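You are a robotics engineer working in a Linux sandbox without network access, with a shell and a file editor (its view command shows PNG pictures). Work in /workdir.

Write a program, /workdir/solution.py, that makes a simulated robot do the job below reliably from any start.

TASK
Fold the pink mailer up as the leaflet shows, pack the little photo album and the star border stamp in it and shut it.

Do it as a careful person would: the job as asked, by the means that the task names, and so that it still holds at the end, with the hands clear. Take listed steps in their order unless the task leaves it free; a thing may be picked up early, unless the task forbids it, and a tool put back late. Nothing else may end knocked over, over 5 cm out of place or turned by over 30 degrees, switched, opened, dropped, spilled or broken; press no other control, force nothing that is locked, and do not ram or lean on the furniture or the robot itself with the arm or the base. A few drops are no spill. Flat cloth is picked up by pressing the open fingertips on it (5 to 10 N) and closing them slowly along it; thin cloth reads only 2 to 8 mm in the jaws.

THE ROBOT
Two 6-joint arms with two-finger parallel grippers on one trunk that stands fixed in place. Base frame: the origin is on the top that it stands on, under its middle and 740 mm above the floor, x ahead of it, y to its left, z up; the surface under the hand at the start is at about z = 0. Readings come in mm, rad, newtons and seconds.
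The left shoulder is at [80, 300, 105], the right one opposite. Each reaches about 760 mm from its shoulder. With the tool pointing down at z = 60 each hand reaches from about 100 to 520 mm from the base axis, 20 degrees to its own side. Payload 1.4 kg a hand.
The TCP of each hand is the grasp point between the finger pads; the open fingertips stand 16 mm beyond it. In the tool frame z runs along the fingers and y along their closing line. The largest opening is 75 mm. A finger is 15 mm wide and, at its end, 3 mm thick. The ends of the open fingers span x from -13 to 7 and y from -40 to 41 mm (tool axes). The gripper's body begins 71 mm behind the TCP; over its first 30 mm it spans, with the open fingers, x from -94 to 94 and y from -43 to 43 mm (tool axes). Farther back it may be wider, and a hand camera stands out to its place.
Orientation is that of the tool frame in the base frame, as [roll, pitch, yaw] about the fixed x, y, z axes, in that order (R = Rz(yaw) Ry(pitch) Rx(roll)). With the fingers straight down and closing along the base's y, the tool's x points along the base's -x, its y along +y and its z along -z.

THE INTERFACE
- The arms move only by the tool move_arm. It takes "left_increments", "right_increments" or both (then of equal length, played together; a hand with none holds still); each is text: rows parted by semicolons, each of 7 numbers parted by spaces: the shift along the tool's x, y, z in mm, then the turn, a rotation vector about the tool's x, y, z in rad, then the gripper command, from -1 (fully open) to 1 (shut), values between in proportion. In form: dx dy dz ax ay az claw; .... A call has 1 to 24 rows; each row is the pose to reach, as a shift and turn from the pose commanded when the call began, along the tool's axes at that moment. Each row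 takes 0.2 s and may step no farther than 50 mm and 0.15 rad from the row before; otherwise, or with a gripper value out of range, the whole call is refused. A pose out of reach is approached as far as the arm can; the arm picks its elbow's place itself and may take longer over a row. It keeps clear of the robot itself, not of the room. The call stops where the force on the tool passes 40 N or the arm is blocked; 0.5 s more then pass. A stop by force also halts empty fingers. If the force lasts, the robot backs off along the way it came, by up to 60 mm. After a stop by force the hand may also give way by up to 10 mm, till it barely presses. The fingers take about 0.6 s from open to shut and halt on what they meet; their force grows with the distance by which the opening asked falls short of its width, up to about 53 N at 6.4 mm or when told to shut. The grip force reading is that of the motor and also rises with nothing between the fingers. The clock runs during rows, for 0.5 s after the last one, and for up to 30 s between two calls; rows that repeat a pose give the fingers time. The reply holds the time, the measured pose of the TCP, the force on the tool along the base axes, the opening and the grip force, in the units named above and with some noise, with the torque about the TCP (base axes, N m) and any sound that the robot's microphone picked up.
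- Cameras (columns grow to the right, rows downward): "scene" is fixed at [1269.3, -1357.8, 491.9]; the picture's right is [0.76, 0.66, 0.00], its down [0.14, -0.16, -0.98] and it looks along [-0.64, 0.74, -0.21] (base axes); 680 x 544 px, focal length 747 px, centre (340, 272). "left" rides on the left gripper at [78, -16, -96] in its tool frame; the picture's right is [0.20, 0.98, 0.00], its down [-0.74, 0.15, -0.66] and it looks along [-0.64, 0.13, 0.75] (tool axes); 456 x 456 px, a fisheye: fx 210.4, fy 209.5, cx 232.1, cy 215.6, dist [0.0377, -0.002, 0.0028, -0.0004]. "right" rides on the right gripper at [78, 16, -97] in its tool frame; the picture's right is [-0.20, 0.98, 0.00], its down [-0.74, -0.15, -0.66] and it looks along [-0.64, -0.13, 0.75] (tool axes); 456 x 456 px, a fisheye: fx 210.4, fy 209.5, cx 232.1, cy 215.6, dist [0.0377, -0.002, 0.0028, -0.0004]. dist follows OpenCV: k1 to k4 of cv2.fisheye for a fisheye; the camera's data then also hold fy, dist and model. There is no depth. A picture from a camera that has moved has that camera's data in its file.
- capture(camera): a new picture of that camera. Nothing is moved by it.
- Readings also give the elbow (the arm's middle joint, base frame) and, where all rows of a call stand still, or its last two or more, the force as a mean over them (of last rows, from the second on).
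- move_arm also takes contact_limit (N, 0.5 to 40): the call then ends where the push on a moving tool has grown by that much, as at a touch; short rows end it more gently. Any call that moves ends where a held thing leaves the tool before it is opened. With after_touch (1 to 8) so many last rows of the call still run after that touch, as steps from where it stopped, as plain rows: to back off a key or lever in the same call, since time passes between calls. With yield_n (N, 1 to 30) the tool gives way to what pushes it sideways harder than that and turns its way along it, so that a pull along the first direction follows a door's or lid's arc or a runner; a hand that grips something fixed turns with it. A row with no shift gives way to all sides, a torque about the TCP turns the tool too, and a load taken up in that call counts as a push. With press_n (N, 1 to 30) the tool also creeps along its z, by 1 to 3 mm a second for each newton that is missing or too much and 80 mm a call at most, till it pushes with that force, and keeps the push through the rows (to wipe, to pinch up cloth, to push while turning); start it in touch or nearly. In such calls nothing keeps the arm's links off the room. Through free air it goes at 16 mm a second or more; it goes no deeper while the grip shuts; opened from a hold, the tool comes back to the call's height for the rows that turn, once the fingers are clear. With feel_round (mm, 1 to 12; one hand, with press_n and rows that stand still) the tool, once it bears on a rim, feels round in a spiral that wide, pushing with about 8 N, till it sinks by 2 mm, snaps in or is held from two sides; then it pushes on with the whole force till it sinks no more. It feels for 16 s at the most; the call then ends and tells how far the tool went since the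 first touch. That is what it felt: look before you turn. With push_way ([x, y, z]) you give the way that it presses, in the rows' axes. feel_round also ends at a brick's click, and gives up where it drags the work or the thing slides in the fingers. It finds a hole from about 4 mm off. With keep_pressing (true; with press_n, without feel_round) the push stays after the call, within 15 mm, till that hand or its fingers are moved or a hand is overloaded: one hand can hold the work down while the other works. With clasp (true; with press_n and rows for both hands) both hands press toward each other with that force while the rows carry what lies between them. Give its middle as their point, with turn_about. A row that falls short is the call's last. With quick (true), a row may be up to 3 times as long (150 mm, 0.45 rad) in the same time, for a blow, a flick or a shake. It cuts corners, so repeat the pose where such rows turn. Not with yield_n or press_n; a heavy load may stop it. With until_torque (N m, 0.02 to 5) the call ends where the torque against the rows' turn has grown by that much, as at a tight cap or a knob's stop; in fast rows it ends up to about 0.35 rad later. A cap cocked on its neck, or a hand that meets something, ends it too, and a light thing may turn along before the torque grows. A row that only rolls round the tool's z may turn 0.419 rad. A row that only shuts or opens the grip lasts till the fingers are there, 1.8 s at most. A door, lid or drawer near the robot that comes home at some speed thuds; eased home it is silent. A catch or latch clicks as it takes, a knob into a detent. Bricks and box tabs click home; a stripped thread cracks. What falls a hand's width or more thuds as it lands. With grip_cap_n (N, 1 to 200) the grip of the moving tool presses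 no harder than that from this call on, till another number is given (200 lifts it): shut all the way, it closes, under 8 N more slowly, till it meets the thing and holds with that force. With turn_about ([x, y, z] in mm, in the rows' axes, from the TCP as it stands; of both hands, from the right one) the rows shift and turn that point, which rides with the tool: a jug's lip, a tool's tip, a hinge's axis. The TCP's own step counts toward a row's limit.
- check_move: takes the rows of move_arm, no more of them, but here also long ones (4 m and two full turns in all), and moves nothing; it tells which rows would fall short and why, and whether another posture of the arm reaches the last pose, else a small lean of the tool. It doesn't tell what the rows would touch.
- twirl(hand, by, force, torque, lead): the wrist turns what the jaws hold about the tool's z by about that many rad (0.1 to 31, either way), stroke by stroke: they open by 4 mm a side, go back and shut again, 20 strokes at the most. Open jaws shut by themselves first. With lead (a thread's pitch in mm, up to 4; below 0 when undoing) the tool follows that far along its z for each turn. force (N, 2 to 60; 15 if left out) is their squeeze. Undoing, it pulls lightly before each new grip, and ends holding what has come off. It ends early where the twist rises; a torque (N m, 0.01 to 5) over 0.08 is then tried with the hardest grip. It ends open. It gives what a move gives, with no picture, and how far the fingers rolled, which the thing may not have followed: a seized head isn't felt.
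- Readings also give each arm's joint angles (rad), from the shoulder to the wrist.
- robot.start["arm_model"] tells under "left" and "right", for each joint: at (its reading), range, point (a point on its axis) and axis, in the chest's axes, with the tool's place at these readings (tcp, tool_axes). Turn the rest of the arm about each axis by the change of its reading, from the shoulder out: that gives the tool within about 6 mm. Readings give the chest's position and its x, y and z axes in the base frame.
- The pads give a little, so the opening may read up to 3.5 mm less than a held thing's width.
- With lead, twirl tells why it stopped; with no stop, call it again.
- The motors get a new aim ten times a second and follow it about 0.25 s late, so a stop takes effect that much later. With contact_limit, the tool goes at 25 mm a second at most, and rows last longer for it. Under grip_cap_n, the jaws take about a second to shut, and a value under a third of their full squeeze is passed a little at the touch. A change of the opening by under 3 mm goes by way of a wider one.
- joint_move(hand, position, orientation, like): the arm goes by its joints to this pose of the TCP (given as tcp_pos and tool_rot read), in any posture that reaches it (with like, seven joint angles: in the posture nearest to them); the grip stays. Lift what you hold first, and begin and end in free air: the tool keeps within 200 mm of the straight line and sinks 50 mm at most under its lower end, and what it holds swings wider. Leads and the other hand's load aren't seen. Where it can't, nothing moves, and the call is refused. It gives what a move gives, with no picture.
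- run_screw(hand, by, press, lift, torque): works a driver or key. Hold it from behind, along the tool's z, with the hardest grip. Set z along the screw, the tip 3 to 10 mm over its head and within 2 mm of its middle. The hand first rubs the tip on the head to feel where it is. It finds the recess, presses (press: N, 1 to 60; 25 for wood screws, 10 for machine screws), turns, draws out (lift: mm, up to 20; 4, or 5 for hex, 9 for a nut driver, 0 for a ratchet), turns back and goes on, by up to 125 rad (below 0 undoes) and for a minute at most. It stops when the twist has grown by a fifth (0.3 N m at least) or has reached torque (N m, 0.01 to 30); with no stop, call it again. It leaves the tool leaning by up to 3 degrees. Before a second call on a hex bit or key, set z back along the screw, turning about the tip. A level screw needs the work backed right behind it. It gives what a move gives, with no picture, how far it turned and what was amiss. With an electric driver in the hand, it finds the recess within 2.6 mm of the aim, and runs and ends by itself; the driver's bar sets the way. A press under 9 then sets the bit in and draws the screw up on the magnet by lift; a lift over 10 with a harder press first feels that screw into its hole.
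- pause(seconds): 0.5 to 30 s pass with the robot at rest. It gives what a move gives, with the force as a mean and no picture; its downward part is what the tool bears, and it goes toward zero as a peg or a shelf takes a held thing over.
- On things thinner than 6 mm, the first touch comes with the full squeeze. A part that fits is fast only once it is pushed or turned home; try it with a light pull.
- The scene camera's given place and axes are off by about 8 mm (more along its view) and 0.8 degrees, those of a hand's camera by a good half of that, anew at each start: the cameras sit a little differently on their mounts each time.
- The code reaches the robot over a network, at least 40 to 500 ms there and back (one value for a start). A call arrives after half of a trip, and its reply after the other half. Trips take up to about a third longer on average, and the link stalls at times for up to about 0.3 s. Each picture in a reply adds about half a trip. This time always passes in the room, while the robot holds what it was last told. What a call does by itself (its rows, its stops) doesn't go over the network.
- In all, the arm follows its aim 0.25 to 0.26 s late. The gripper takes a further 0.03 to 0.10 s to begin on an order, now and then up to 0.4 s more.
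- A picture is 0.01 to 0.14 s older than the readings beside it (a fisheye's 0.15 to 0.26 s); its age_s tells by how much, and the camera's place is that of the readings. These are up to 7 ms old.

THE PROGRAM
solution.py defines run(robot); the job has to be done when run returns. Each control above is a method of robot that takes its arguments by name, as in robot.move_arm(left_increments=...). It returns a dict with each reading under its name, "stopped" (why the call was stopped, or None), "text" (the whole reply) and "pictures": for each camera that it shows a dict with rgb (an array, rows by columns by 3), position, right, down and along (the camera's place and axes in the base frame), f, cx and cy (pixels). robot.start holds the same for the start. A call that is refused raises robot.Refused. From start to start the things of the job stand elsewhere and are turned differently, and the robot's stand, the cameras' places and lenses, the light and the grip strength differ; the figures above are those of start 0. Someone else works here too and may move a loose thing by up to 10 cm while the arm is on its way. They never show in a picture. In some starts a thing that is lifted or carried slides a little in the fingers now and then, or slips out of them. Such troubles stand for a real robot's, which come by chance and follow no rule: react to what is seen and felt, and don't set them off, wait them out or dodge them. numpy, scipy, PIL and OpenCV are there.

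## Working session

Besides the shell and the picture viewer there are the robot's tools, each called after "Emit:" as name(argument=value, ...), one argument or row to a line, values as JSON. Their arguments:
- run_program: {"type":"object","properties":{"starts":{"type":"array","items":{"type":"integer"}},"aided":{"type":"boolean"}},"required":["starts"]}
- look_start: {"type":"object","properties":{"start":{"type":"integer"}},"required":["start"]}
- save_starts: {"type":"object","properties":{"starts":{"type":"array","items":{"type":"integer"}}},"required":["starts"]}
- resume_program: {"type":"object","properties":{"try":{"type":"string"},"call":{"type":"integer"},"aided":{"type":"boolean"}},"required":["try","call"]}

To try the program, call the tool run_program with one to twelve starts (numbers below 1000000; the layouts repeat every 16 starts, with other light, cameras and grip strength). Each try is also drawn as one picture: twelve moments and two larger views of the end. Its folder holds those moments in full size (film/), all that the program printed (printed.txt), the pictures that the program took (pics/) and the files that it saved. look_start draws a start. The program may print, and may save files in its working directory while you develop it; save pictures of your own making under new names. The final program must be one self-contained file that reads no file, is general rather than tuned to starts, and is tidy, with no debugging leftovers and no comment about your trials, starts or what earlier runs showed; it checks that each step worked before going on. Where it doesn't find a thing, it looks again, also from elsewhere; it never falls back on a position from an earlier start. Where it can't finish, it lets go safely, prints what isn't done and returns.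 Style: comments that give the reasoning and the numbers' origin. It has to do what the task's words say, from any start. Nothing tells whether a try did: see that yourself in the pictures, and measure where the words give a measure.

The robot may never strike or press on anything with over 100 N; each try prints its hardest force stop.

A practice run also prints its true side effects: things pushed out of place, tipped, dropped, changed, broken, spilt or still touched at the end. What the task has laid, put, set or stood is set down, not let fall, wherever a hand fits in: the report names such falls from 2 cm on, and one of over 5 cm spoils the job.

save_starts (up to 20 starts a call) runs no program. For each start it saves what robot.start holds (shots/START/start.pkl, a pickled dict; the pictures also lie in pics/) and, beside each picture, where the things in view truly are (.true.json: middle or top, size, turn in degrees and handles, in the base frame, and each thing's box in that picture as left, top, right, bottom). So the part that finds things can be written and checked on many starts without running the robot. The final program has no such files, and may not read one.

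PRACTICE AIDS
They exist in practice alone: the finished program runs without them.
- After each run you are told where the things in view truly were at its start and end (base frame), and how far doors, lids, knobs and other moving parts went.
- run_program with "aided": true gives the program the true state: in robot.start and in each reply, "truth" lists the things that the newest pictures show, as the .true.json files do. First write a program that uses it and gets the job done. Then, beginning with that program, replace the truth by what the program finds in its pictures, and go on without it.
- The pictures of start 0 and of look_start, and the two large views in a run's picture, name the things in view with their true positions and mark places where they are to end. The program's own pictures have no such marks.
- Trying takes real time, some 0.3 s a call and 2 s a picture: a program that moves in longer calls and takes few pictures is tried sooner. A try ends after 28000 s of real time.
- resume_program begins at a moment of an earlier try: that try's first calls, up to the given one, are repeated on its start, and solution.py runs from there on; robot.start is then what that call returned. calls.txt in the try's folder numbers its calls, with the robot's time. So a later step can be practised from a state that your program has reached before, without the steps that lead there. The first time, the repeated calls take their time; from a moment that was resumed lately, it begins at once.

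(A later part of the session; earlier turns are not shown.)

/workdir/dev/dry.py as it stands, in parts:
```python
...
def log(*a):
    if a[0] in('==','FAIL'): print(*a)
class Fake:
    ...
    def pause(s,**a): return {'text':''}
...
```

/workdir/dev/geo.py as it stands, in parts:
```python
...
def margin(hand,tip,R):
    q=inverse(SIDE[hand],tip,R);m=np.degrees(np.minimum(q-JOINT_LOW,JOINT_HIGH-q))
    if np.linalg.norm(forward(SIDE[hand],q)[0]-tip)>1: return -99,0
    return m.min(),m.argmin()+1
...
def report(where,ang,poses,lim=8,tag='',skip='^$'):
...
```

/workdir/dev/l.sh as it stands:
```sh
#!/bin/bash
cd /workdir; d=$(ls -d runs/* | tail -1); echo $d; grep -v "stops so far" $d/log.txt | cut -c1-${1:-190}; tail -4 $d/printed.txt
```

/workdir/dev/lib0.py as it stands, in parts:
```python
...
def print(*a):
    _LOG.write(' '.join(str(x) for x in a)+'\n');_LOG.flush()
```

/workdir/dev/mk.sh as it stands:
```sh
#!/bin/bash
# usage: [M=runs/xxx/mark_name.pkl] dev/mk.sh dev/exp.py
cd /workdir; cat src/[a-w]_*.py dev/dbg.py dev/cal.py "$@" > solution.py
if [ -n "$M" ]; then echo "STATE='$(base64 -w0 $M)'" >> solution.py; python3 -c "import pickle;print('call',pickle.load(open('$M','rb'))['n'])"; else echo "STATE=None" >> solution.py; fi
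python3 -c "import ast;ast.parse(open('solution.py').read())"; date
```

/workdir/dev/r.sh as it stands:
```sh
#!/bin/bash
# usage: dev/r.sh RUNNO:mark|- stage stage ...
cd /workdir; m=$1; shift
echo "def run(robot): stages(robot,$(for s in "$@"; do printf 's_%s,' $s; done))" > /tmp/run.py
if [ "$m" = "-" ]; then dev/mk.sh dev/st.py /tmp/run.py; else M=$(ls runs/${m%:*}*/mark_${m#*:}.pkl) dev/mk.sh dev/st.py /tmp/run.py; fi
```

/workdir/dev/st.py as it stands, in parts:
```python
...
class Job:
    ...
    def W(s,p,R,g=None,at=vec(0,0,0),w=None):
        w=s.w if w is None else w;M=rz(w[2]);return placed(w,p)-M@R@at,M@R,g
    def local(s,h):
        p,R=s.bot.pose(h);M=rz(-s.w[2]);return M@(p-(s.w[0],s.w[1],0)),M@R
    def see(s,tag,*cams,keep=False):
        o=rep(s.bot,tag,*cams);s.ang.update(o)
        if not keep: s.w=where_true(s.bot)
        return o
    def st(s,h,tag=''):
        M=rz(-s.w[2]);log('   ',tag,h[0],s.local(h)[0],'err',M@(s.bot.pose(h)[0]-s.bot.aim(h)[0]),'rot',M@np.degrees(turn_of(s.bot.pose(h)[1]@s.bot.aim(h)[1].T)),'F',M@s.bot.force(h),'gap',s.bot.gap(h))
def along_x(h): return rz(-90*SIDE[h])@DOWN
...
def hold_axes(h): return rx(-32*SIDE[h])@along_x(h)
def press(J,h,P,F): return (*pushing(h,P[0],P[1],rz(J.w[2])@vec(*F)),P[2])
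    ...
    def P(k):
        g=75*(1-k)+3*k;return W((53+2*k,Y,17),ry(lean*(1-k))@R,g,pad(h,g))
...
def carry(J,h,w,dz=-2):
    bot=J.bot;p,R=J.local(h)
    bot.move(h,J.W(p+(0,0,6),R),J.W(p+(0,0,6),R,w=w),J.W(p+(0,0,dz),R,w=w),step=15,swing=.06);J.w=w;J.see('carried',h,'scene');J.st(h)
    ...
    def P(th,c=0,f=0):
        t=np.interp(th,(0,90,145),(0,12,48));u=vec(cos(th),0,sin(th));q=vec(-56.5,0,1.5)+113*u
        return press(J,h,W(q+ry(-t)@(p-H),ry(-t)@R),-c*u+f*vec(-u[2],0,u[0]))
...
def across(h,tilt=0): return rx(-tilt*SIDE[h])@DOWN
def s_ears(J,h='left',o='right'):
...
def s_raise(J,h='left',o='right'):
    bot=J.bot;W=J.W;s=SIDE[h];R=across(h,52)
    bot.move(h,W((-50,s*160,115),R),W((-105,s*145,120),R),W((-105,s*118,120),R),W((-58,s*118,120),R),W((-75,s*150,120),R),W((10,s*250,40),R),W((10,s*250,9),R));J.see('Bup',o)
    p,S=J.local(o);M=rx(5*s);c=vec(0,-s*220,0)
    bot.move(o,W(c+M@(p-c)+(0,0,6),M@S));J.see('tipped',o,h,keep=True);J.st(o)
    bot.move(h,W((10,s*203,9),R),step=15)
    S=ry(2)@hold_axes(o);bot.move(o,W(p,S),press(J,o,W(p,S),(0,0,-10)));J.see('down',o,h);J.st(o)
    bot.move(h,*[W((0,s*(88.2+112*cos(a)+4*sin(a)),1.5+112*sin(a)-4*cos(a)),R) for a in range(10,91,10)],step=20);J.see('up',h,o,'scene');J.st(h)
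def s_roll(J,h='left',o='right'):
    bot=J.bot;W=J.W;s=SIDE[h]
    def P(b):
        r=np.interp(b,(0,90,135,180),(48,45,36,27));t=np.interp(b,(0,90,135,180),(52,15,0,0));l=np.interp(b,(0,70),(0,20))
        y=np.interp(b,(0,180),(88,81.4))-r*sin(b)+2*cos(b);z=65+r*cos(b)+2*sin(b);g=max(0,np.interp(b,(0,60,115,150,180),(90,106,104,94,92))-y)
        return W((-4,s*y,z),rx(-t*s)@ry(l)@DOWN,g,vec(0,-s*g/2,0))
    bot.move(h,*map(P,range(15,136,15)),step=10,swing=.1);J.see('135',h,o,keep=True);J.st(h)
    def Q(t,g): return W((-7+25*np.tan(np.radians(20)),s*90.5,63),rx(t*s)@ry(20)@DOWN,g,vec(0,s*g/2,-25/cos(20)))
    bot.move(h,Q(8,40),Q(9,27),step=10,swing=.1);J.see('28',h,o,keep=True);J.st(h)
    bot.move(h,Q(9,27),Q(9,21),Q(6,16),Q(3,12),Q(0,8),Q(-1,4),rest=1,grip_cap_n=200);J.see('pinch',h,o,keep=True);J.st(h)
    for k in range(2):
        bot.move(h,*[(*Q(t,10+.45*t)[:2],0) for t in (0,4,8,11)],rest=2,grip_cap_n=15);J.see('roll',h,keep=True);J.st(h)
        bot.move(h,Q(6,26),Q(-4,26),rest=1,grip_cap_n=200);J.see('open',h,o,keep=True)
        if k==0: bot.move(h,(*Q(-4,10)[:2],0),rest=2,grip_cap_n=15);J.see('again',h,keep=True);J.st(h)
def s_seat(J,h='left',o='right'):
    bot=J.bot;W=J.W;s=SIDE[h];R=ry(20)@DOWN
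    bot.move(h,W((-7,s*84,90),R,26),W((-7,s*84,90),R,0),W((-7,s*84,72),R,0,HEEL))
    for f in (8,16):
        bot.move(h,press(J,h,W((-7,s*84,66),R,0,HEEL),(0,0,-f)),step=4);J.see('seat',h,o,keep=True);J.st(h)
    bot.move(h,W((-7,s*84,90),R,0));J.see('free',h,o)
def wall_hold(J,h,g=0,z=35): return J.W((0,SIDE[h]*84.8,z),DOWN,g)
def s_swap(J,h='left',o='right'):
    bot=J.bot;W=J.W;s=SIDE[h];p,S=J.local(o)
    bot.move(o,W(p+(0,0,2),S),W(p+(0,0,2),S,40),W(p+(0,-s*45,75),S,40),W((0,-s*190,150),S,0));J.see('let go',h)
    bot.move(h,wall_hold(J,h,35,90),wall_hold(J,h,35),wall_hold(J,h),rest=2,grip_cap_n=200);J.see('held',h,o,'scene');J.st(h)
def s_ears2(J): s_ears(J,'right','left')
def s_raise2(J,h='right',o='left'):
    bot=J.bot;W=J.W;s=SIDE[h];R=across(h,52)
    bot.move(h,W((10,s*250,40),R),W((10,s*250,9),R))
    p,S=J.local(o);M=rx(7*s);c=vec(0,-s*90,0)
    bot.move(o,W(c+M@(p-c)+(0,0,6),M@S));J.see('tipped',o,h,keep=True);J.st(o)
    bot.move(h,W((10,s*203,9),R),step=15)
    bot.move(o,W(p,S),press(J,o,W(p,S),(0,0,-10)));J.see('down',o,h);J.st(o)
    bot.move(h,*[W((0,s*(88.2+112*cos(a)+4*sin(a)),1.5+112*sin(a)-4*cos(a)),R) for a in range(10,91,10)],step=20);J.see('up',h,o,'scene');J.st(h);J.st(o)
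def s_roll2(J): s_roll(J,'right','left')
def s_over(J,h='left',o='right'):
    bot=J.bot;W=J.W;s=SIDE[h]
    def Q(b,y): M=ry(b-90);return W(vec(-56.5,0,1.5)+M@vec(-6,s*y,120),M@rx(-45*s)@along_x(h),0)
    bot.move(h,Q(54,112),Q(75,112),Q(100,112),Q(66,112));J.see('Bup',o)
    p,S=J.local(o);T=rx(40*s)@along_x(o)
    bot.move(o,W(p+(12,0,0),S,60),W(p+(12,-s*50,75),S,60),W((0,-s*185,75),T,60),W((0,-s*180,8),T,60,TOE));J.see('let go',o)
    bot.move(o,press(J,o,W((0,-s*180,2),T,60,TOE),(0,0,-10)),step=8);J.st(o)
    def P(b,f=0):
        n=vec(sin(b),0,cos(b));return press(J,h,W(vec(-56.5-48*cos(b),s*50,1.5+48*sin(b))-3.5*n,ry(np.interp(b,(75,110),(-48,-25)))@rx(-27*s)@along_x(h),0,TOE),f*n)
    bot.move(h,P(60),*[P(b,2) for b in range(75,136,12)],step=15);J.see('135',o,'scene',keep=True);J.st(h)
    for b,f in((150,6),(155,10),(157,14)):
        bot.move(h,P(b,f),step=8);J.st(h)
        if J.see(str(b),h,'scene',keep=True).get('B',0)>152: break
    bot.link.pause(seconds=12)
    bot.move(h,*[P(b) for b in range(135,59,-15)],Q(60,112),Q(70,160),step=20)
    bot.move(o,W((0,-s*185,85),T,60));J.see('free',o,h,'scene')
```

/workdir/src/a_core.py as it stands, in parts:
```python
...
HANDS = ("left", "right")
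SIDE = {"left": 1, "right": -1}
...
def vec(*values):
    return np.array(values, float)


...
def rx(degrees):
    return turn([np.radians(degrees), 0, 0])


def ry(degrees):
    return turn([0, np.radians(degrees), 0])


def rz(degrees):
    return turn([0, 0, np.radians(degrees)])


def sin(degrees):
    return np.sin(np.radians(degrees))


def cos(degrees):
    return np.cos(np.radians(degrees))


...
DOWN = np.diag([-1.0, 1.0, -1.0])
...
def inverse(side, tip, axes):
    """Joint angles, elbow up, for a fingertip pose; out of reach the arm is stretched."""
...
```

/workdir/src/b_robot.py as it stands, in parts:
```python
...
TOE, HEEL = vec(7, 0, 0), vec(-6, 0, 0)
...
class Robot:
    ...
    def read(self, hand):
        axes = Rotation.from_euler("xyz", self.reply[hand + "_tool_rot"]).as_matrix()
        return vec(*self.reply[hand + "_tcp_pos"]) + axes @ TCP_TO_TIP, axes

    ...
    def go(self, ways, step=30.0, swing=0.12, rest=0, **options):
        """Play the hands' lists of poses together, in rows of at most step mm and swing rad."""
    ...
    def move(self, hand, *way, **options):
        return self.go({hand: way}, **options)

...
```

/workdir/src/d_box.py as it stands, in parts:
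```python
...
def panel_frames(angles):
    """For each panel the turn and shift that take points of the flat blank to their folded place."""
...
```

```bash
cd /workdir && python3 - <<'E'
s=open('dev/st.py').read()
a=s.index("def wall_hold");b=s.index("def s_over")
s=s[:a]+'''def s_swap(J,h='left',o='right'):
    bot=J.bot;W=J.W;s=SIDE[h];p,S=J.local(o);R=hold_axes(h)
    bot.move(o,W(p+(0,0,2),S),W(p+(0,0,2),S,40),W(p+(0,-s*45,75),S,40),W((20,-s*190,150),S,0));J.see('let go',h)
    bot.move(h,W((56,s*105,95),R,40),W((56,s*58,17),R,40),W((56,s*58,17),R,0),rest=2,grip_cap_n=200);J.see('held',h,o,'scene');J.st(h)
def s_ears2(J): s_ears(J,'right','left')
def s_raise2(J): s_raise(J,'right','left')
def s_roll2(J): s_roll(J,'right','left')
def s_seat2(J): s_seat(J,'right','left')
'''+s[b:]
s=s.replace('''R=ry(20)@DOWN
    bot.move(h,W((-7,s*84,90),R,26),W((-7,s*84,90),R,0),W((-7,s*84,72),R,0,HEEL))''','''R=ry(10)@DOWN
    bot.move(h,W((18,s*84,85),R,26),W((18,s*84,85),R,0),W((18,s*84,72),R,0,TOE))''').replace("W((-7,s*84,66),R,0,HEEL)","W((18,s*84,66),R,0,TOE)").replace("W((-7,s*84,90),R,0));J.see('free'","W((18,s*84,85),R,0));J.see('free'")
open('dev/st.py','w').write(s)
E
dev/r.sh 035:raise roll seat swap ears2 raise2 roll2 seat2; python3 dev/dry.py
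```

```text
call 167
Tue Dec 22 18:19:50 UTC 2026
== s_roll
[171] s_roll 8 l J4 2 @2
[174] s_roll 9 l J4 2 @0
[177] s_roll 11 l J4 0 @3
[179] s_roll 12 l J4 2 @0
[184] s_roll 11 l J4 0 @3
[186] s_roll 12 l J4 2 @0
== s_seat
[189] s_seat 2 l J4 4 @1
[196] s_seat 5 l J4 4 @1
== s_swap
== s_ears2
== s_raise2
[226] s_raise 2 mast (25, 'right', 'cam', 12)
== s_roll2
[242] s_roll 8 r J4 4 @2
[245] s_roll 9 r J4 4 @0
[248] s_roll 11 r J4 3 @3
[250] s_roll 12 r J4 5 @0
[255] s_roll 11 r J4 3 @3
[257] s_roll 12 r J4 5 @0
== s_seat2
```

Emit:
resume_program(
  try="035_start11",
  call=167,
  aided=true,
)

```text
start 11: the program ran to its end; ended at 328 s after 34 calls; force stops 1, the hardest at 52 N; side effects: none; picture: runs/039_start11/film.png
truly, at the start (base frame, mm): pink mailer middle [224.0, -24.0, 2.0], turned 68.0 degrees; little photo album middle [201.0, -413.0, 10.0], turned 134.0 degrees; pink mailer inside top [220.0, -22.0, 3.0], turned 68.0 degrees; star border stamp middle [283.0, 299.0, 11.0], turned 151.0 degrees; pink mailer right inner wall middle [295.0, 151.0, 2.0], turned to 0.0 degrees (shut 90.0, open 0.0); pink mailer right wall top middle [282.0, 120.0, 2.0], turned to 0.0 degrees (shut 90.0, open 0.0); pink mailer right outer wall middle [269.0, 87.0, 2.0], turned to -0.0 degrees (shut 90.0, open 0.0); pink mailer right front ear middle [345.0, 45.0, 2.0], turned to -0.0 degrees (shut 90.0, open 0.0); pink mailer right back ear middle [185.0, 111.0, 2.0], turned to 0.0 degrees (shut 90.0, open 0.0); pink mailer left inner wall middle [152.0, -199.0, 2.0], turned to 0.0 degrees (shut 90.0, open 0.0); pink mailer left wall top middle [165.0, -167.0, 2.0], turned to 0.0 degrees (shut 90.0, open 0.0); pink mailer left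 front ear middle [262.0, -158.0, 2.0], turned to -0.0 degrees (shut 90.0, open 0.0); pink mailer right lid wing middle [100.0, 135.0, 2.0], turned to 0.0 degrees (shut 90.0, open 0.0); pink mailer left outer wall middle [178.0, -135.0, 2.0], turned to -0.0 degrees (shut 90.0, open 0.0); pink mailer front wall middle [305.0, -57.0, 2.0], turned to 0.0 degrees (shut 90.0, open 0.0); pink mailer back wall middle [142.0, 10.0, 2.0], turned to -0.0 degrees (shut 90.0, open 0.0)
truly, at the end (base frame, mm): pink mailer middle [284.0, -38.0, 2.0], turned 87.0 degrees; little photo album middle [201.0, -413.0, 10.0], turned 134.0 degrees; pink mailer inside top [280.0, -38.0, 3.0], turned 87.0 degrees; star border stamp middle [283.0, 299.0, 11.0], turned 150.0 degrees; pink mailer right wall top middle [289.0, 47.0, 65.0], turned to 87.8 degrees (shut 90.0, open 0.0); pink mailer right outer wall middle [289.0, 50.0, 33.0], turned to 89.5 degrees (shut 90.0, open 0.0); pink mailer right inner wall middle [289.0, 43.0, 34.0], turned to 91.6 degrees (shut 90.0, open 0.0); pink mailer right back ear middle [256.0, 49.0, 33.0], turned to 89.5 degrees (shut 90.0, open 0.0); pink mailer left lid wing middle [215.0, -135.0, 120.0], turned to 0.2 degrees (shut 90.0, open 0.0); pink mailer front wall middle [344.0, -41.0, 33.0], turned to 83.9 degrees (shut 90.0, open 0.0); pink mailer right lid wing middle [227.0, 66.0, 120.0], turned to 1.1 degrees (shut 90.0, open 0.0); pink mailer left front ear middle [338.0, -151.0, 32.0], turned to 0.6 degrees (shut 90.0, open 0.0); pink mailer left wall top middle [276.0, -193.0, 2.0], turned to 0.6 degrees (shut 90.0, open 0.0); pink mailer left back ear middle [214.0, -144.0, 31.0], turned to -14.2 degrees (shut 90.0, open 0.0); pink mailer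 back wall middle [226.0, -35.0, 33.0], turned to 86.1 degrees (shut 90.0, open 0.0); pink mailer left inner wall middle [274.0, -227.0, 3.0], turned to 0.4 degrees (shut 90.0, open 0.0)
truly, parts that move: pink mailer right inner wall turns from 90 (shut) to 0 (open) degrees: 0 at the start, 0 to 111.3 on the way, 91.6 at the end; pink mailer right wall top turns from 90 (shut) to 0 (open) degrees: 0 at the start, 0 to 98.5 on the way, 87.8 at the end; pink mailer right outer wall turns from 90 (shut) to 0 (open) degrees: -0 at the start, -0 to 90.4 on the way, 89.5 at the end; pink mailer right front ear turns from 90 (shut) to 0 (open) degrees: -0 at the start, -0 to 90 on the way, 89.4 at the end; pink mailer right back ear turns from 90 (shut) to 0 (open) degrees: 0 at the start, 0 to 90 on the way, 89.5 at the end; pink mailer left inner wall turns from 90 (shut) to 0 (open) degrees: 0 at the start, 0 to 0.4 on the way, 0.4 at the end; pink mailer left wall top turns from 90 (shut) to 0 (open) degrees: 0 at the start, 0 to 0.6 on the way, 0.6 at the end; pink mailer left front ear turns from 90 (shut) to 0 (open) degrees: -0 at the start, -0 to 0.6 on the way, 0.6 at the end
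```

```bash
cd /workdir && dev/l.sh 170
```

```text
runs/039_start11
== s_roll
[170] 135 B=86 F=87 L=1 be+=90 box=282,-3,2,-3,0 fe+=89 in+=26 out+=88 top+=98 w+=1
     l [-6.6 74.5 44.9] err [-2.5 -2.7  3.9] rot [-1.1  1.   0. ] F [-2.1  1.1  2.4] gap 42.0
[173] 28 B=86 F=87 L=1 be+=90 box=282,-3,2,-2,0 fe+=90 in+=54 out+=90 top+=98 w+=1
     l [-10.1  80.5  39.6] err [-3.1 -0.6  3.4] rot [-0.4  0.8 -0.2] F [-2.9  2.4  0.9] gap 26.9
[176] pinch B=86 F=87 L=1 be+=90 box=282,-3,2,-2,0 fe+=90 in+=111 out+=90 top+=69 w+=1
     l [-10.4  87.5  41.6] err [-3.4 -0.6  3.5] rot [-0.1  1.   0.6] F [-0.6 -0.7  4.9] gap 8.4
   [177] heard: click, click
[178] roll B=86 F=87 L=1 be+=90 box=282,-2,2,-3,0 fe+=90 in+=100 out+=90 top+=80 w+=1
     l [-10.4  88.   41.2] err [-4.1  0.5  4.6] rot [-1.   1.3 -0.6] F [-2.8  3.8  0.3] gap 12.0
[181] open B=86 F=87 L=1 be+=90 box=282,-2,2,-3,0 fe+=90 in+=99 out+=90 top+=80 w+=1
[183] again B=86 F=87 L=1 be+=90 box=282,-2,2,-2,0 fe+=90 in+=99 out+=90 top+=81 w+=1
     l [-7.2 86.7 38.3] err [-0.2  2.9 -0.1] rot [ 0.9  0.1 -0.3] F [-4.   0.5  0.8] gap 9.9
[185] roll B=86 F=87 L=1 be+=90 box=283,-2,3,-3,1 fe+=90 in+=99 out+=90 top+=81 w+=1
     l [-6.8 87.6 39.9] err [-0.5  0.1  3.3] rot [-1.6  0.9 -1.1] F [-2.1  6.5  3.1] gap 11.5
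[188] open B=86 F=87 be+=90 box=283,-3,2,-3,0 fe+=90 in+=98 out+=90 top+=81 w+=1
MARK roll 188
== s_seat
[192] seat B=86 F=87 be+=90 box=283,-2,2,-3,0 fe+=90 in+=96 out+=90 top+=83 w+=1
     l [30.7 82.6 63.2] err [-4.1 -0.1  5. ] rot [-0.4  1.   0.3] F [ 2.8 -1.5 11.1] gap 0.0
[195] seat B=86 F=87 be+=90 box=283,-2,2,-3,0 fe+=90 in+=92 out+=90 top+=88 w+=1
     l [31.2 82.4 62.1] err [-13.7   0.9  10.1] rot [-0.6  3.1  0.4] F [ 1.  -1.6 14.6] gap 0.0
[198] free F=87 be+=90 be-=-14 box=283,-2,2,-3,0 fe+=90 in+=91 out+=90 top+=88 w+=1
MARK seat 198
== s_swap
[200] let go B=86 F=84 be+=90 box=283,-2,2,-3,0 fe+=89 in+=91 out+=90 top+=88 w+=1
   [201] stopped in row 20 (left hand): the force on the tool passed its limit at 52 N (the readings are from after the stop); the commanded pose is now the measured one
FAIL Failed('cut short') [('s_swap', 665), ('move', 269), ('go', 241)]
```

```bash
cd /workdir && python3 - <<'E'
s=open('dev/st.py').read()
a=s.index("def s_swap");b=s.index("def s_ears2")
s=s[:a]+'''def wall_hold(J,h,g=0,z=45): return J.W((6,SIDE[h]*84.8,z),ry(15)@DOWN,g)
def s_swap(J,h='left',o='right'):
    bot=J.bot;W=J.W;s=SIDE[h];p,S=J.local(o)
    bot.move(o,W(p+(0,0,2),S),W(p+(0,0,2),S,40),W(p+(0,-s*45,75),S,40),W((20,-s*190,150),S,0));J.see('let go',h)
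    bot.move(h,wall_hold(J,h,30,75),wall_hold(J,h,30),wall_hold(J,h),rest=2,grip_cap_n=200);J.see('held',h,o,'scene');J.st(h)
'''+s[b:]
s=s.replace("def s_raise2(J): s_raise(J,'right','left')",'''def s_raise2(J,h='right',o='left'):
    bot=J.bot;W=J.W;s=SIDE[h];R=across(h,52)
    bot.move(h,W((10,s*250,40),R),W((10,s*250,9),R))
    p,S=J.local(o);M=rx(6*s);c=vec(0,-s*90,0)
    bot.move(o,W(c+M@(p-c)+(0,0,6),M@S));J.see('tipped',o,h,keep=True);J.st(o)
    bot.move(h,W((10,s*203,9),R),step=15)
    bot.move(o,W(p,S),press(J,o,W(p,S),(0,0,-10)));J.see('down',o,h);J.st(o)
    for A in (range(10,31,10),range(40,91,10)):
        bot.move(h,*[W((0,s*(88.2+112*cos(a)+4*sin(a)),1.5+112*sin(a)-4*cos(a)),R) for a in A],step=20);J.see('up',h,o,'scene',keep=True);J.st(h);J.st(o)''')
open('dev/st.py','w').write(s)
E
dev/r.sh 039:seat swap ears2 raise2 roll2 seat2; python3 dev/dry.py
```

```text
call 198
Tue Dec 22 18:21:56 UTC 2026
== s_swap
[201] s_swap 3 l J4 3 @1
== s_ears2
== s_raise2
== s_roll2
[242] s_roll 6 arms (11, 'j5', 'j5', 14)
[245] s_roll 8 r J4 4 @2 arms (-3, 'j5', 'j5', 2)
[248] s_roll 9 r J4 4 @0 arms (-3, 'j5', 'j5', 0)
[251] s_roll 11 r J4 3 @3 arms (-1, 'j5', 'j5', 4)
[253] s_roll 12 r J4 5 @0 arms (0, 'j5', 'j5', 0)
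[258] s_roll 11 r J4 3 @3 arms (-1, 'j5', 'j5', 4)
[260] s_roll 12 r J4 5 @0 arms (0, 'j5', 'j5', 0)
== s_seat2
[264] s_seat 4 arms (22, 'j5', 'j5', 3)
[267] s_seat 4 arms (19, 'j5', 'j5', 2)
```

```bash
cd /workdir && python3 - <<'E'
s=open('dev/st.py').read()
s=s.replace("""    bot.move(h,*map(P,range(15,136,15)),step=10,swing=.1);J.see('135',h,o,keep=True);J.st(h)
""","""    bot.move(h,*map(P,range(15,106,15)),step=10,swing=.1);J.see('105',h,o,keep=True);J.st(h)
    if h=='right': bot.move(o,wall_hold(J,o,0),wall_hold(J,o,30),wall_hold(J,o,30,78),W((20,-s*110,100),across(o,25),0));J.see('let go',h,o,keep=True)
    bot.move(h,P(120),P(135),step=10,swing=.1);J.see('135',h,o,keep=True);J.st(h)
""").replace("for k in range(2):\n        bot.move(h,*[(*Q(t","for k in range(1,2):\n        bot.move(h,*[(*Q(t")
open('dev/st.py','w').write(s)
E
dev/r.sh 039:seat swap ears2 raise2 roll2 seat2; python3 dev/dry.py
```

```text
call 198
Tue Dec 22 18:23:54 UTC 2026
== s_swap
[201] s_swap 3 l J4 3 @1
== s_ears2
== s_raise2
== s_roll2
[245] s_roll 7 l J4 2 @5
[251] s_roll 10 r J4 4 @2
[254] s_roll 11 r J4 4 @0
[257] s_roll 13 r J4 3 @3
[259] s_roll 14 r J4 5 @0
== s_seat2
```

Emit:
resume_program(
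  try="039_start11",
  call=198,
  aided=true,
)

```text
start 11: the program ran to its end; ended at 400 s after 72 calls; force stops 0; side effects: none; picture: runs/040_start11/film.png
truly, at the start (base frame, mm): pink mailer middle [224.0, -24.0, 2.0], turned 68.0 degrees; little photo album middle [201.0, -413.0, 10.0], turned 134.0 degrees; pink mailer inside top [220.0, -22.0, 3.0], turned 68.0 degrees; star border stamp middle [283.0, 299.0, 11.0], turned 151.0 degrees; pink mailer right inner wall middle [295.0, 151.0, 2.0], turned to 0.0 degrees (shut 90.0, open 0.0); pink mailer right wall top middle [282.0, 120.0, 2.0], turned to 0.0 degrees (shut 90.0, open 0.0); pink mailer right outer wall middle [269.0, 87.0, 2.0], turned to -0.0 degrees (shut 90.0, open 0.0); pink mailer right front ear middle [345.0, 45.0, 2.0], turned to -0.0 degrees (shut 90.0, open 0.0); pink mailer right back ear middle [185.0, 111.0, 2.0], turned to 0.0 degrees (shut 90.0, open 0.0); pink mailer left inner wall middle [152.0, -199.0, 2.0], turned to 0.0 degrees (shut 90.0, open 0.0); pink mailer left wall top middle [165.0, -167.0, 2.0], turned to 0.0 degrees (shut 90.0, open 0.0); pink mailer left front ear middle [262.0, -158.0, 2.0], turned to -0.0 degrees (shut 90.0, open 0.0); pink mailer right lid wing middle [100.0, 135.0, 2.0], turned to 0.0 degrees (shut 90.0, open 0.0); pink mailer left outer wall middle [178.0, -135.0, 2.0], turned to -0.0 degrees (shut 90.0, open 0.0); pink mailer front wall middle [305.0, -57.0, 2.0], turned to 0.0 degrees (shut 90.0, open 0.0); pink mailer back wall middle [142.0, 10.0, 2.0], turned to -0.0 degrees (shut 90.0, open 0.0)
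truly, at the end (base frame, mm): pink mailer middle [279.0, 23.0, 2.0], turned 86.0 degrees; little photo album middle [201.0, -413.0, 10.0], turned 134.0 degrees; pink mailer inside top [275.0, 23.0, 3.0], turned 86.0 degrees; star border stamp middle [283.0, 299.0, 11.0], turned 150.0 degrees; pink mailer left wall top middle [274.0, -62.0, 65.0], turned to 81.2 degrees (shut 90.0, open 0.0); pink mailer right wall top middle [284.0, 108.0, 65.0], turned to 87.4 degrees (shut 90.0, open 0.0); pink mailer left front ear middle [308.0, -64.0, 34.0], turned to 89.5 degrees (shut 90.0, open 0.0); pink mailer left inner wall middle [274.0, -58.0, 35.0], turned to 98.1 degrees (shut 90.0, open 0.0); pink mailer left outer wall middle [273.0, -65.0, 33.0], turned to 89.6 degrees (shut 90.0, open 0.0); pink mailer right front ear middle [319.0, 106.0, 34.0], turned to 89.4 degrees (shut 90.0, open 0.0); pink mailer right outer wall middle [284.0, 111.0, 33.0], turned to 89.5 degrees (shut 90.0, open 0.0); pink mailer left back ear middle [240.0, -60.0, 33.0], turned to 89.5 degrees (shut 90.0, open 0.0); pink mailer right lid wing middle [221.0, 127.0, 120.0], turned to 1.0 degrees (shut 90.0, open 0.0); pink mailer right inner wall middle [284.0, 104.0, 34.0], turned to 91.9 degrees (shut 90.0, open 0.0); pink mailer left lid wing middle [209.0, -73.0, 120.0], turned to 0.2 degrees (shut 90.0, open 0.0); pink mailer right back ear middle [251.0, 110.0, 33.0], turned to 89.5 degrees (shut 90.0, open 0.0)
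truly, parts that move: pink mailer right inner wall turns from 90 (shut) to 0 (open) degrees: 0 at the start, 0 to 111.3 on the way, 91.9 at the end; pink mailer right wall top turns from 90 (shut) to 0 (open) degrees: 0 at the start, 0 to 98.5 on the way, 87.4 at the end; pink mailer right outer wall turns from 90 (shut) to 0 (open) degrees: -0 at the start, -0 to 90.4 on the way, 89.5 at the end; pink mailer right front ear turns from 90 (shut) to 0 (open) degrees: -0 at the start, -0 to 90.1 on the way, 89.4 at the end; pink mailer right back ear turns from 90 (shut) to 0 (open) degrees: 0 at the start, 0 to 90 on the way, 89.5 at the end; pink mailer left inner wall turns from 90 (shut) to 0 (open) degrees: 0 at the start, 0 to 108.2 on the way, 98.1 at the end; pink mailer left wall top turns from 90 (shut) to 0 (open) degrees: 0 at the start, 0 to 91.4 on the way, 81.2 at the end; pink mailer left front ear turns from 90 (shut) to 0 (open) degrees: -0 at the start, -0 to 145.8 on the way, 89.5 at the end
```

```bash
cd /workdir && dev/l.sh 170
```

```text
runs/040_start11
== s_swap
[200] let go B=86 F=84 be+=90 box=283,-2,2,-3,0 fe+=89 in+=91 out+=90 top+=88 w+=1
[204] held B=86 F=84 be+=90 box=283,-3,2,-3,0 fe+=90 in+=93 out+=90 top+=88 w+=1
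     l [ 4.8 86.9 46.1] err [-1.2  1.1  1.1] rot [ 0.2 -0.2  0.1] F [-2.3  1.6 -0.3] gap 8.8
MARK swap 204
== s_ears2
[206] pressed B=86 F=84 be+=90 box=283,-3,2,-3,0 in+=93 out+=90 top+=88 w+=1
     l [ 6.3 86.6 44.3] err [-10.3   1.4   8.4] rot [0.1 2.4 0.2] F [-0.5  2.   8.3] gap 8.8
     r [ 30.2 -56.8  29. ] err [-4.3 -3.4 -3. ] rot [-0.5  1.   0.3] F [-1.5 -3.   0. ] gap 0.0
[209] fe B=86 F=84 be+=90 be-=-14 box=281,-2,2,-4,0 fe-=146 in+=93 out+=90 top+=88 w+=1
[213] fe free F=84 be+=90 box=281,-2,2,-3,0 fe+=90 fe-=86 in+=93 out+=90 top+=88
     r [-20.8 -89.6  14.8] err [-2.3 -1.6 -1.2] rot [-0.6  0.4  0.1] F [-1.9 -2.   0.6] gap 0.0
[216] be90 F=84 be+=90 be-=76 box=284,10,2,-3,0 fe+=90 fe-=86 in+=91 out+=90 top+=89
     r [-28.3 -53.4  12.7] err [ 1.2 -2.1 -1.3] rot [-0.5 -0.3 -0. ] F [ 2.1  0.  -0.3] gap 0.0
[219] be B=86 F=84 be+=90 be-=140 box=283,9,2,-3,0 fe-=86 in+=91 out+=90 top+=89
[224] be free F=84 be+=90 be-=83 box=283,9,2,-3,0 fe+=90 in+=91 out+=90 top+=89
MARK ears2 224
== s_raise2
[228] tipped B=86 F=84 be+=90 box=283,9,10,-3,4 fe+=90 in+=92 out+=90 top+=88
     l [ 5.3 90.1 49.4] err [-1.6  1.8 -1.9] rot [0.9 0.1 0.2] F [ 2.9 -1.3 -0.3] gap 8.7
[232] down B=86 F=84 be+=90 box=283,15,2,-4,0 fe+=90 in+=90 in-=6 out+=90 out-=6 top+=90 top-=7
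     l [ 7.1 84.6 44.4] err [-13.8   9.8   9.6] rot [ 1.3  3.6 -0.8] F [-3.6  7.1  7.8] gap 9.0
[236] up B=86 F=84 be+=90 box=281,16,2,-6,0 fe+=90 fe-=86 in+=91 in-=14 out+=90 out-=18 top+=90 top-=15
     r [   3.5 -189.9   49.8] err [ 3.5 -2.7 -4.2] rot [-1.4 -0.9  0. ] F [ 2.  -2.9  0.4] gap 0.0
     l [ 7.2 85.1 44.3] err [-13.7  10.2   9.5] rot [ 1.1  3.5 -2.1] F [-1.3  4.4  7.4] gap 8.9
[240] up be+=90 be-=89 box=281,16,2,-6,0 fe+=90 fe-=88 in+=91 in-=8 out+=90 out-=83 top+=90 top-=9
     r [ -0.8 -93.9 114.3] err [-0.8 -1.7  0.9] rot [-0.5 -0.2  0.2] F [-1.3 -1.5 -0.5] gap 0.0
     l [ 7.2 84.9 44.3] err [-13.7  10.1   9.5] rot [ 1.   3.5 -2.1] F [0.2 3.7 7.5] gap 8.9
MARK raise2 240
== s_roll2
[243] 105 F=84 be+=90 be-=89 box=281,16,2,-6,0 fe+=90 fe-=89 in+=91 in-=14 out+=90 out-=87 top+=90 top-=88
     r [ -6.  -70.4  53.6] err [-2.   2.8  2.9] rot [1.2 0.4 0.1] F [-2.4 -1.5  0.3] gap 60.9
[246] let go F=84 be-=89 box=282,15,2,-5,0 fe+=89 fe-=89 in+=92 in-=13 out+=90 out-=87 top+=88 top-=90
[249] 135 F=84 be-=89 box=281,16,2,-5,0 fe+=89 fe-=89 in+=92 in-=34 out+=90 out-=88 top+=88 top-=91
     r [ -7.2 -75.3  44.6] err [-3.2  1.9  3.7] rot [ 0.8  1.  -0.2] F [-3.2 -2.6  2. ] gap 42.2
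[252] 28 F=84 be-=89 box=279,22,2,-4,0 fe+=89 fe-=89 in+=92 in-=71 out+=90 out-=89 top+=88 top-=85
     r [ -9.8 -78.9  39.3] err [-2.8  2.2  3.2] rot [ 0.7  1.  -0.2] F [-1.8 -1.6  1.9] gap 26.7
[255] pinch be+=90 be-=90 box=278,20,2,-4,1 fe+=89 fe-=90 in+=92 in-=108 out+=90 out-=90 top+=88 top-=72
     r [ -9.6 -86.4  39.6] err [-2.6  1.7  1.6] rot [ 0.2  1.  -0.6] F [1.  3.4 2.4] gap 8.6
   [256] heard: click, click
[257] roll F=84 be-=90 box=279,22,3,-3,1 fe+=89 fe-=90 in+=92 in-=100 out+=90 out-=90 top+=88 top-=80
     r [ -9.2 -83.4  40.7] err [-2.2  4.5  3.7] rot [2.3 1.2 0.4] F [ 0.1 -1.8  4.1] gap 11.3
[260] open F=84 be-=90 box=279,23,2,-4,0 fe+=89 fe-=90 in+=92 in-=99 out+=90 out-=90 top+=88 top-=80
MARK roll2 260
== s_seat2
[264] seat F=84 be+=90 be-=90 box=279,23,2,-4,0 fe+=89 fe-=90 in+=92 in-=99 out+=90 out-=90 top+=88 top-=80
     r [ 28.8 -82.3  64.8] err [-5.5  0.5  6.5] rot [ 0.5  1.2 -0.2] F [ 2.3  2.7 10.9] gap 0.0
[267] seat F=84 be+=90 be-=90 box=279,23,2,-4,0 fe+=89 fe-=90 in+=92 in-=98 out+=90 out-=90 top+=88 top-=81
     r [ 28.8 -81.9  63.5] err [-14.9  -0.3  11.5] rot [ 0.5  3.7 -0.3] F [-1.5 -1.5 14.5] gap 0.0
[270] free be+=90 be-=90 box=279,23,2,-4,0 fe+=89 fe-=90 in+=92 in-=98 out+=90 out-=90 top+=87 top-=81
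MARK seat2 270
```

```bash
cd /workdir && cat >> dev/st.py <<'E'
def s_pack(J):
    bot=J.bot;W=J.W;floor=3
    bot.go({h:[W((30,SIDE[h]*190,130),across(h,10),75)] for h in HANDS});J.see('items','scene')
    for h,name in(('right','little photo album'),('left','star border stamp')):
        s=SIDE[h]
        t={'right':dict(centre=(201,-413,10),yaw=134,size=(121,52,20)),'left':dict(centre=(283,299,11),yaw=150,size=(100,40,21))}[h]
        c=vec(*t['centre'][:2],8);R=min((rz(t['yaw']+k)@DOWN for k in(0,180)),key=lambda R:abs(inverse(s,c,R)[5]));c=c+R@vec(10,0,0);g=t['size'][1]
        bot.move(h,(c+(0,0,90),R,75));J.see('over',h,keep=True)
        bot.move(h,(c,R,75),(c,R,0),rest=3,grip_cap_n=25,step=20);J.st(h)
        A=along_x(h)
        bot.move(h,(c+(0,0,90),R,0),W((15,s*170,100),A,0),W((-2,s*10,100),A,0));J.see('above',h);J.st(h)
        bot.move(h,W((-2,s*10,floor+20),A,0),W((-2,s*10,floor+8),A,0),step=15);J.st(h)
        bot.move(h,(None,None,g+8),(None,None,g+8),W((-2,s*10,90),A,g+8),W((30,s*190,130),A,75),grip_cap_n=200);J.see('packed',h);floor+=t['size'][2]
        log([(t['name'],t['centre'],t['yaw']) for t in bot.link.truth if t['name'][:4]!='pink'])
def lid_frame(J,name,L=0,f=0,B=86,w=0):
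    return panel_frames({'back':B,'lid':L,'flap':f,('wing',1):w,('wing',-1):w})[name]
def flap_hold(J,h,g,f=0,y=35,t=40,out=0,L=0):
    A,b=lid_frame(J,'flap',L,f);R=A@ry(-90)@rx(-t*SIDE[h])@along_x(h)
    return J.W(A@vec(-229-22,SIDE[h]*y,1.5)+b-out*R[:,2],R,g)
def s_wing(J,h='right',o='left'):
    bot=J.bot;W=J.W;s=SIDE[h]
    bot.move(o,W((20,-s*170,250),hold_axes(o),40),flap_hold(J,o,40,out=75),flap_hold(J,o,40),flap_hold(J,o,0),rest=2);J.see('held',o,h);J.st(o)
    R=rx(-45*s)@along_x(h)
    def E(w,r=43,up=0):
        A,b=lid_frame(J,('wing',s),w=w);return W(A@vec(-119-64-up,s*(77.2+r),-3-3*abs(sin(w)))+b,R,0)
    bot.move(h,W((0,s*190,150),R,0),W((-90,s*165,140),R,0),E(-22));J.see('behind',o,h,keep=True)
    for ws in((-10,5,20,35),(50,65,80,95),(110,125,140,155,170)):
        bot.move(h,*map(E,ws),step=20);J.st(h);J.see('w%d'%ws[-1],h,'scene',keep=True);J.st(o)
    bot.link.pause(seconds=8)
    bot.move(h,*map(E,(140,110,80)),W((0,s*170,140),R,0));J.see('free',h,'scene')
    bot.move(o,flap_hold(J,o,40),flap_hold(J,o,40,out=75),W((20,-s*170,250),hold_axes(o),40),W((20,-s*190,150),hold_axes(o),0));J.see('let go',o,h,'scene')
def s_wing2(J): s_wing(J,'left','right')
def s_flap(J,h='left',o='right'):
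    bot=J.bot;W=J.W;s=SIDE[h];T=across(o,35)
    bot.move(o,W((0,-s*110,95),T,0),W((0,-s*85,72),T,0));bot.move(o,press(J,o,W((0,-s*85,67),T,0),(0,0,-10)),step=4);J.st(o)
    k=dict(y=-10,t=48)
    bot.move(h,W((20,s*170,250),hold_axes(h),40),flap_hold(J,h,40,out=85,**k),flap_hold(J,h,40,**k),flap_hold(J,h,0,**k),rest=2);J.see('held',o,h);J.st(h)
    bot.move(h,*[flap_hold(J,h,0,f,**k) for f in range(10,71,10)],swing=.08);J.see('turned',o,'scene',keep=True);J.st(h)
    bot.move(h,flap_hold(J,h,0,40,**k),flap_hold(J,h,40,35,**k),flap_hold(J,h,40,35,out=85,**k));J.see('free',o,h,'scene')
def V(J,h,L,f,a=40,d=42,up=0,y=0,t=35,B=88):
    A,b=lid_frame(J,'lid',L,f,B);p=A@vec(-229+a,y,0)+b
    A,b=lid_frame(J,'flap',L,f,B);q=A@vec(-229-d,y,0)+b
    return p,q
E
cat > /tmp/t.py <<'E'
exec(open('/workdir/dev/geo.py').read())
exec(open('/workdir/dev/st.py').read())
J=Job.__new__(Job)
for w in((280,0,0),(250,0,0),(260,0,15),(260,0,25)):
    J.w=vec(*w);print(w)
    print(' flap',[ '%d:%.0f/J%d'%(f,*margin('left',*flap_hold(J,'left',0,f,-10,48)[:2])) for f in(0,30,50,60,70,80,90)])
    for t in(25,40):
      o=[]
      for L,f in((0,60),(0,90),(0,115),(20,115),(40,115),(60,115),(70,110)):
        p,q=V(J,'left',L,f);a=np.degrees(np.arctan2(p[2]-q[2],q[0]-p[0]));g=np.linalg.norm(p-q)
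        P=J.W((p+q)/2,ry(a)@rx(-t)@along_x('left'),g);o.append('%d,%d: a%.0f g%.0f %.0f/J%d'%(L,f,a,g,*margin('left',*P[:2])))
      print('  ',t,o)
E
python3 /tmp/t.py; dev/r.sh 040:seat2 pack wing wing2 flap; python3 dev/dry.py
```

```text
(280, 0, 0)
 flap ['0:45/J4', '30:29/J4', '50:16/J4', '60:7/J4', '70:-5/J4', '80:-22/J4', '90:-46/J4']
   25 ['0,60: a-61 g73 37/J5', '0,90: a-46 g60 54/J5', '0,115: a-32 g47 48/J4', '20,115: a-12 g47 36/J4', '40,115: a8 g47 23/J4', '60,115: a28 g47 6/J4', '70,110: a35 g50 -2/J4']
   40 ['0,60: a-61 g73 32/J3', '0,90: a-46 g60 40/J3', '0,115: a-32 g47 47/J3', '20,115: a-12 g47 53/J4', '40,115: a8 g47 40/J4', '60,115: a28 g47 25/J4', '70,110: a35 g50 18/J4']
(250, 0, 0)
 flap ['0:46/J4', '30:34/J4', '50:23/J4', '60:16/J4', '70:7/J4', '80:-9/J4', '90:-37/J4']
   25 ['0,60: a-61 g73 33/J5', '0,90: a-46 g60 50/J5', '0,115: a-32 g47 45/J4', '20,115: a-12 g47 37/J4', '40,115: a8 g47 26/J4', '60,115: a28 g47 11/J4', '70,110: a35 g50 5/J4']
   40 ['0,60: a-61 g73 32/J3', '0,90: a-46 g60 40/J3', '0,115: a-32 g47 46/J3', '20,115: a-12 g47 53/J4', '40,115: a8 g47 43/J4', '60,115: a28 g47 30/J4', '70,110: a35 g50 25/J4']
(260, 0, 15)
 flap ['0:50/J4', '30:48/J4', '50:33/J5', '60:24/J5', '70:17/J5', '80:10/J5', '90:4/J5']
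   25 ['0,60: a-61 g73 26/J5', '0,90: a-46 g60 41/J4', '0,115: a-32 g47 38/J4', '20,115: a-12 g47 36/J4', '40,115: a8 g47 31/J4', '60,115: a28 g47 24/J4', '70,110: a35 g50 20/J4']
   40 ['0,60: a-61 g73 32/J5', '0,90: a-46 g60 47/J5', '0,115: a-32 g47 53/J3', '20,115: a-12 g47 55/J4', '40,115: a8 g47 51/J4', '60,115: a28 g47 45/J5', '70,110: a35 g50 39/J5']
(260, 0, 25)
 flap ['0:51/J4', '30:54/J4', '50:40/J5', '60:32/J5', '70:24/J5', '80:18/J5', '90:14/J5']
   25 ['0,60: a-61 g73 24/J4', '0,90: a-46 g60 29/J4', '0,115: a-32 g47 31/J4', '20,115: a-12 g47 34/J4', '40,115: a8 g47 34/J4', '60,115: a28 g47 33/J4', '70,110: a35 g50 31/J4']
   40 ['0,60: a-61 g73 25/J5', '0,90: a-46 g60 40/J5', '0,115: a-32 g47 53/J5', '20,115: a-12 g47 54/J4', '40,115: a8 g47 55/J4', '60,115: a28 g47 49/J5', '70,110: a35 g50 42/J5']
call 270
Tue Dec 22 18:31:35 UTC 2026
== s_pack
[275] s_pack 8 mast (23, 'right', 'cam', 4)
[276] s_pack 10 mast (27, 'right', 'cam', 0)
[277] s_pack 10 r J4 4 @5
[279] s_pack 11 arms (18, 'fin-1', 'j5', 4)
[280] s_pack 12 arms (18, 'fin-1', 'j5', 0)
[285] s_pack 10 arms (-15, 'j5', 'j5', 18)
[287] s_pack 11 arms (-28, 'j5', 'body', 4)
[288] s_pack 12 arms (-28, 'j5', 'body', 0)
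== s_wing
[290] s_wing 2 l J4 -16 @4
[309] s_wing 11 l J4 -16 @9
== s_wing2
[313] s_wing 2 r J4 -4 @3
[316] s_wing 6 l J4 2 @1
[332] s_wing 11 r J4 -4 @9
== s_flap
[338] s_flap 4 l J4 -16 @3
[341] s_flap 5 l J4 -21 @20
[344] s_flap 6 l J4 -16 @7
```

```bash
cd /workdir && python3 - <<'E'
s=open('dev/st.py').read()
s=s.replace("bot.go({h:[W((30,SIDE[h]*190,130),across(h,10),75)] for h in HANDS})","bot.go({h:[rest(h,75)] for h in HANDS})")
s=s.replace("W((30,s*190,130),A,75),grip_cap_n=200)","W((10,s*170,100),A,75),rest(h),grip_cap_n=200)")
s=s.replace("def s_pack","def rest(h,g=0): return vec(330,SIDE[h]*240,130),ry(-15)@rz(-45*SIDE[h])@DOWN,g\ndef high(J,h,g): return J.W((-10,SIDE[h]*150,235),rx(-45*SIDE[h])@ry(-20)@along_x(h),g)\ndef s_pack")
s=s.replace("W((20,-s*170,250),hold_axes(o),40),W((20,-s*190,150),hold_axes(o),0)","high(J,o,40),rest(o)").replace("W((20,-s*170,250),hold_axes(o),40)","high(J,o,40)").replace("W((20,s*170,250),hold_axes(h),40)","high(J,h,40)")
s=s.replace("W((15,s*170,100),A,0),W((-2,s*10,100),A,0)","W((35,s*170,95),A,0),W((-2,s*10,85),A,0)").replace("W((-2,s*10,90),A,g+8)","W((-2,s*10,80),A,g+8)")
s=s.replace("""    bot.move(o,W((0,-s*110,95),T,0),W((0,-s*85,72),T,0));bot.move(o,press(J,o,W((0,-s*85,67),T,0),(0,0,-10)),step=4);J.st(o)
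""","").replace("""flap_hold(J,h,0,**k),rest=2);J.see('held',o,h);J.st(h)
""","""flap_hold(J,h,0,**k),rest=2);J.see('held',o,h);J.st(h)
    carry(J,h,vec(260,0,15),0)
    bot.move(o,W((0,-s*110,95),T,0),W((0,-s*85,72),T,0));bot.move(o,press(J,o,W((0,-s*85,67),T,0),(0,0,-10)),step=4);J.st(o)
""").replace("range(10,71,10)],swing=.08","range(10,86,15)],swing=.08").replace("flap_hold(J,h,0,40,**k),flap_hold(J,h,40,35,**k),flap_hold(J,h,40,35,out=85,**k)","flap_hold(J,h,0,65,**k),flap_hold(J,h,0,45,**k),flap_hold(J,h,40,42,**k),flap_hold(J,h,40,42,out=85,**k)")
open('dev/st.py','w').write(s)
E
dev/r.sh 040:seat2 pack wing wing2 flap; python3 dev/dry.py
cat > /tmp/t.py <<'E'
exec(open('/workdir/dev/geo.py').read())
exec(open('/workdir/dev/st.py').read())
J=Job.__new__(Job);J.w=vec(280,20,-4)
ang={'front':84,'back':86}
for s in(1,-1):
    for n in('front ear','back ear','outer','top','inner'): ang[n,s]=90
h,o,s='right','left',-1;R=rx(-45*s)@along_x(h)
def E(w,r=43,up=0):
    A,b=lid_frame(J,('wing',s),w=w);return J.W(A@vec(-119-64-up,s*(77.2+r),-3-3*abs(sin(w)))+b,R,0)
for w in(-22,0,45,90,120,150,170):
    report(J.w,{**ang,('wing',s):max(0,w)},{h:E(w),o:flap_hold(J,o,0)},tag=w,skip='l.fin../flap')
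E
python3 /tmp/t.py
```

```text
call 270
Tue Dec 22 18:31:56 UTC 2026
== s_pack
[275] s_pack 8 mast (23, 'right', 'cam', 4)
[276] s_pack 10 mast (27, 'right', 'cam', 0)
[277] s_pack 10 arms (15, 'body', 'j5', 5)
[279] s_pack 11 arms (13, 'body', 'j5', 0)
[280] s_pack 12 arms (13, 'body', 'j5', 4)
== s_wing
== s_wing2
[316] s_wing 6 l J4 2 @9
== s_flap
-22 r.fin-1/wing- 7 | arms arm-1/body 62 wr 320
0 r.fin+1/wing- 1 r.fin-1/wing- -6 | arms arm+1/body 67 wr 325
45 r.fin+1/wing- 1 r.fin-1/wing- -4 | arms arm+1/body 62 wr 319
90 r.fin+1/wing- 2 r.fin-1/wing- 2 | arms arm-1/body 42 wr 295
120 r.fin+1/wing- -0 r.fin-1/wing- 2 r.body/flap 1 | arms fin+1/fin+1 41 wr 273
150 r.fin+1/flap 8 r.fin+1/wing- -2 r.fin-1/wing- 3 r.body/flap -15 | arms arm-1/motor 40 wr 253
170 r.fin+1/lid -7 r.fin+1/flap -7 r.fin+1/wing- -6 r.arm+1/lid 3 r.arm+1/flap 4 r.arm+1/wing- 2 r.fin-1/wing- 3 r.body/lid 7 r.body/flap -21 r.motor/flap 1 | arms fin+1/arm+1 39 wr 244
```

```bash
cd /workdir && python3 - <<'E'
s=open('dev/st.py').read()
s=s.replace("vec(330,SIDE[h]*240,130)","vec(330,SIDE[h]*290,130)")
s=s.replace("-3-3*abs(sin(w)))+b,R,0)","-3-3*abs(sin(w)))+b,ry(np.interp(w,(45,160),(-14,20)))@R,0)")
s=s.replace("bot.move(h,W((0,s*190,150),R,0),W((-90,s*165,140),R,0),E(-22))","bot.move(h,W((0,s*190,150),ry(-14)@R,0),W((-90,s*165,140),ry(-14)@R,0),E(-22))")
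open('dev/st.py','w').write(s)
s=open('/tmp/t.py').read()
s=s.replace("-3-3*abs(sin(w)))+b,R,0)","-3-3*abs(sin(w)))+b,ry(np.interp(w,(45,160),(-14,20)))@R,0)")
open('/tmp/t.py','w').write(s)
E
dev/r.sh 040:seat2 pack wing wing2 flap; python3 dev/dry.py; python3 /tmp/t.py
```

```text
call 270
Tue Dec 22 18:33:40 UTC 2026
== s_pack
[275] s_pack 8 mast (23, 'right', 'cam', 4)
[276] s_pack 10 mast (27, 'right', 'cam', 0)
== s_wing
== s_wing2
== s_flap
-22 | arms arm-1/body 65 wr 324
0 r.fin+1/wing- 2 r.fin-1/wing- -2 | arms arm-1/body 68 wr 327
45 r.fin+1/wing- 3 r.fin-1/wing- 1 | arms arm+1/body 60 wr 317
90 r.fin+1/wing- 2 r.fin-1/wing- 2 | arms arm-1/body 42 wr 295
120 r.fin+1/wing- 1 r.fin-1/wing- 2 | arms body/arm-1 42 wr 279
150 r.fin+1/wing- 2 r.fin-1/wing- 4 r.body/flap 7 | arms arm+1/plug 40 wr 266
170 r.fin+1/lid 7 r.fin+1/wing- 0 r.fin-1/wing- 2 r.body/flap -5 | arms fin+1/plug 40 wr 258
```

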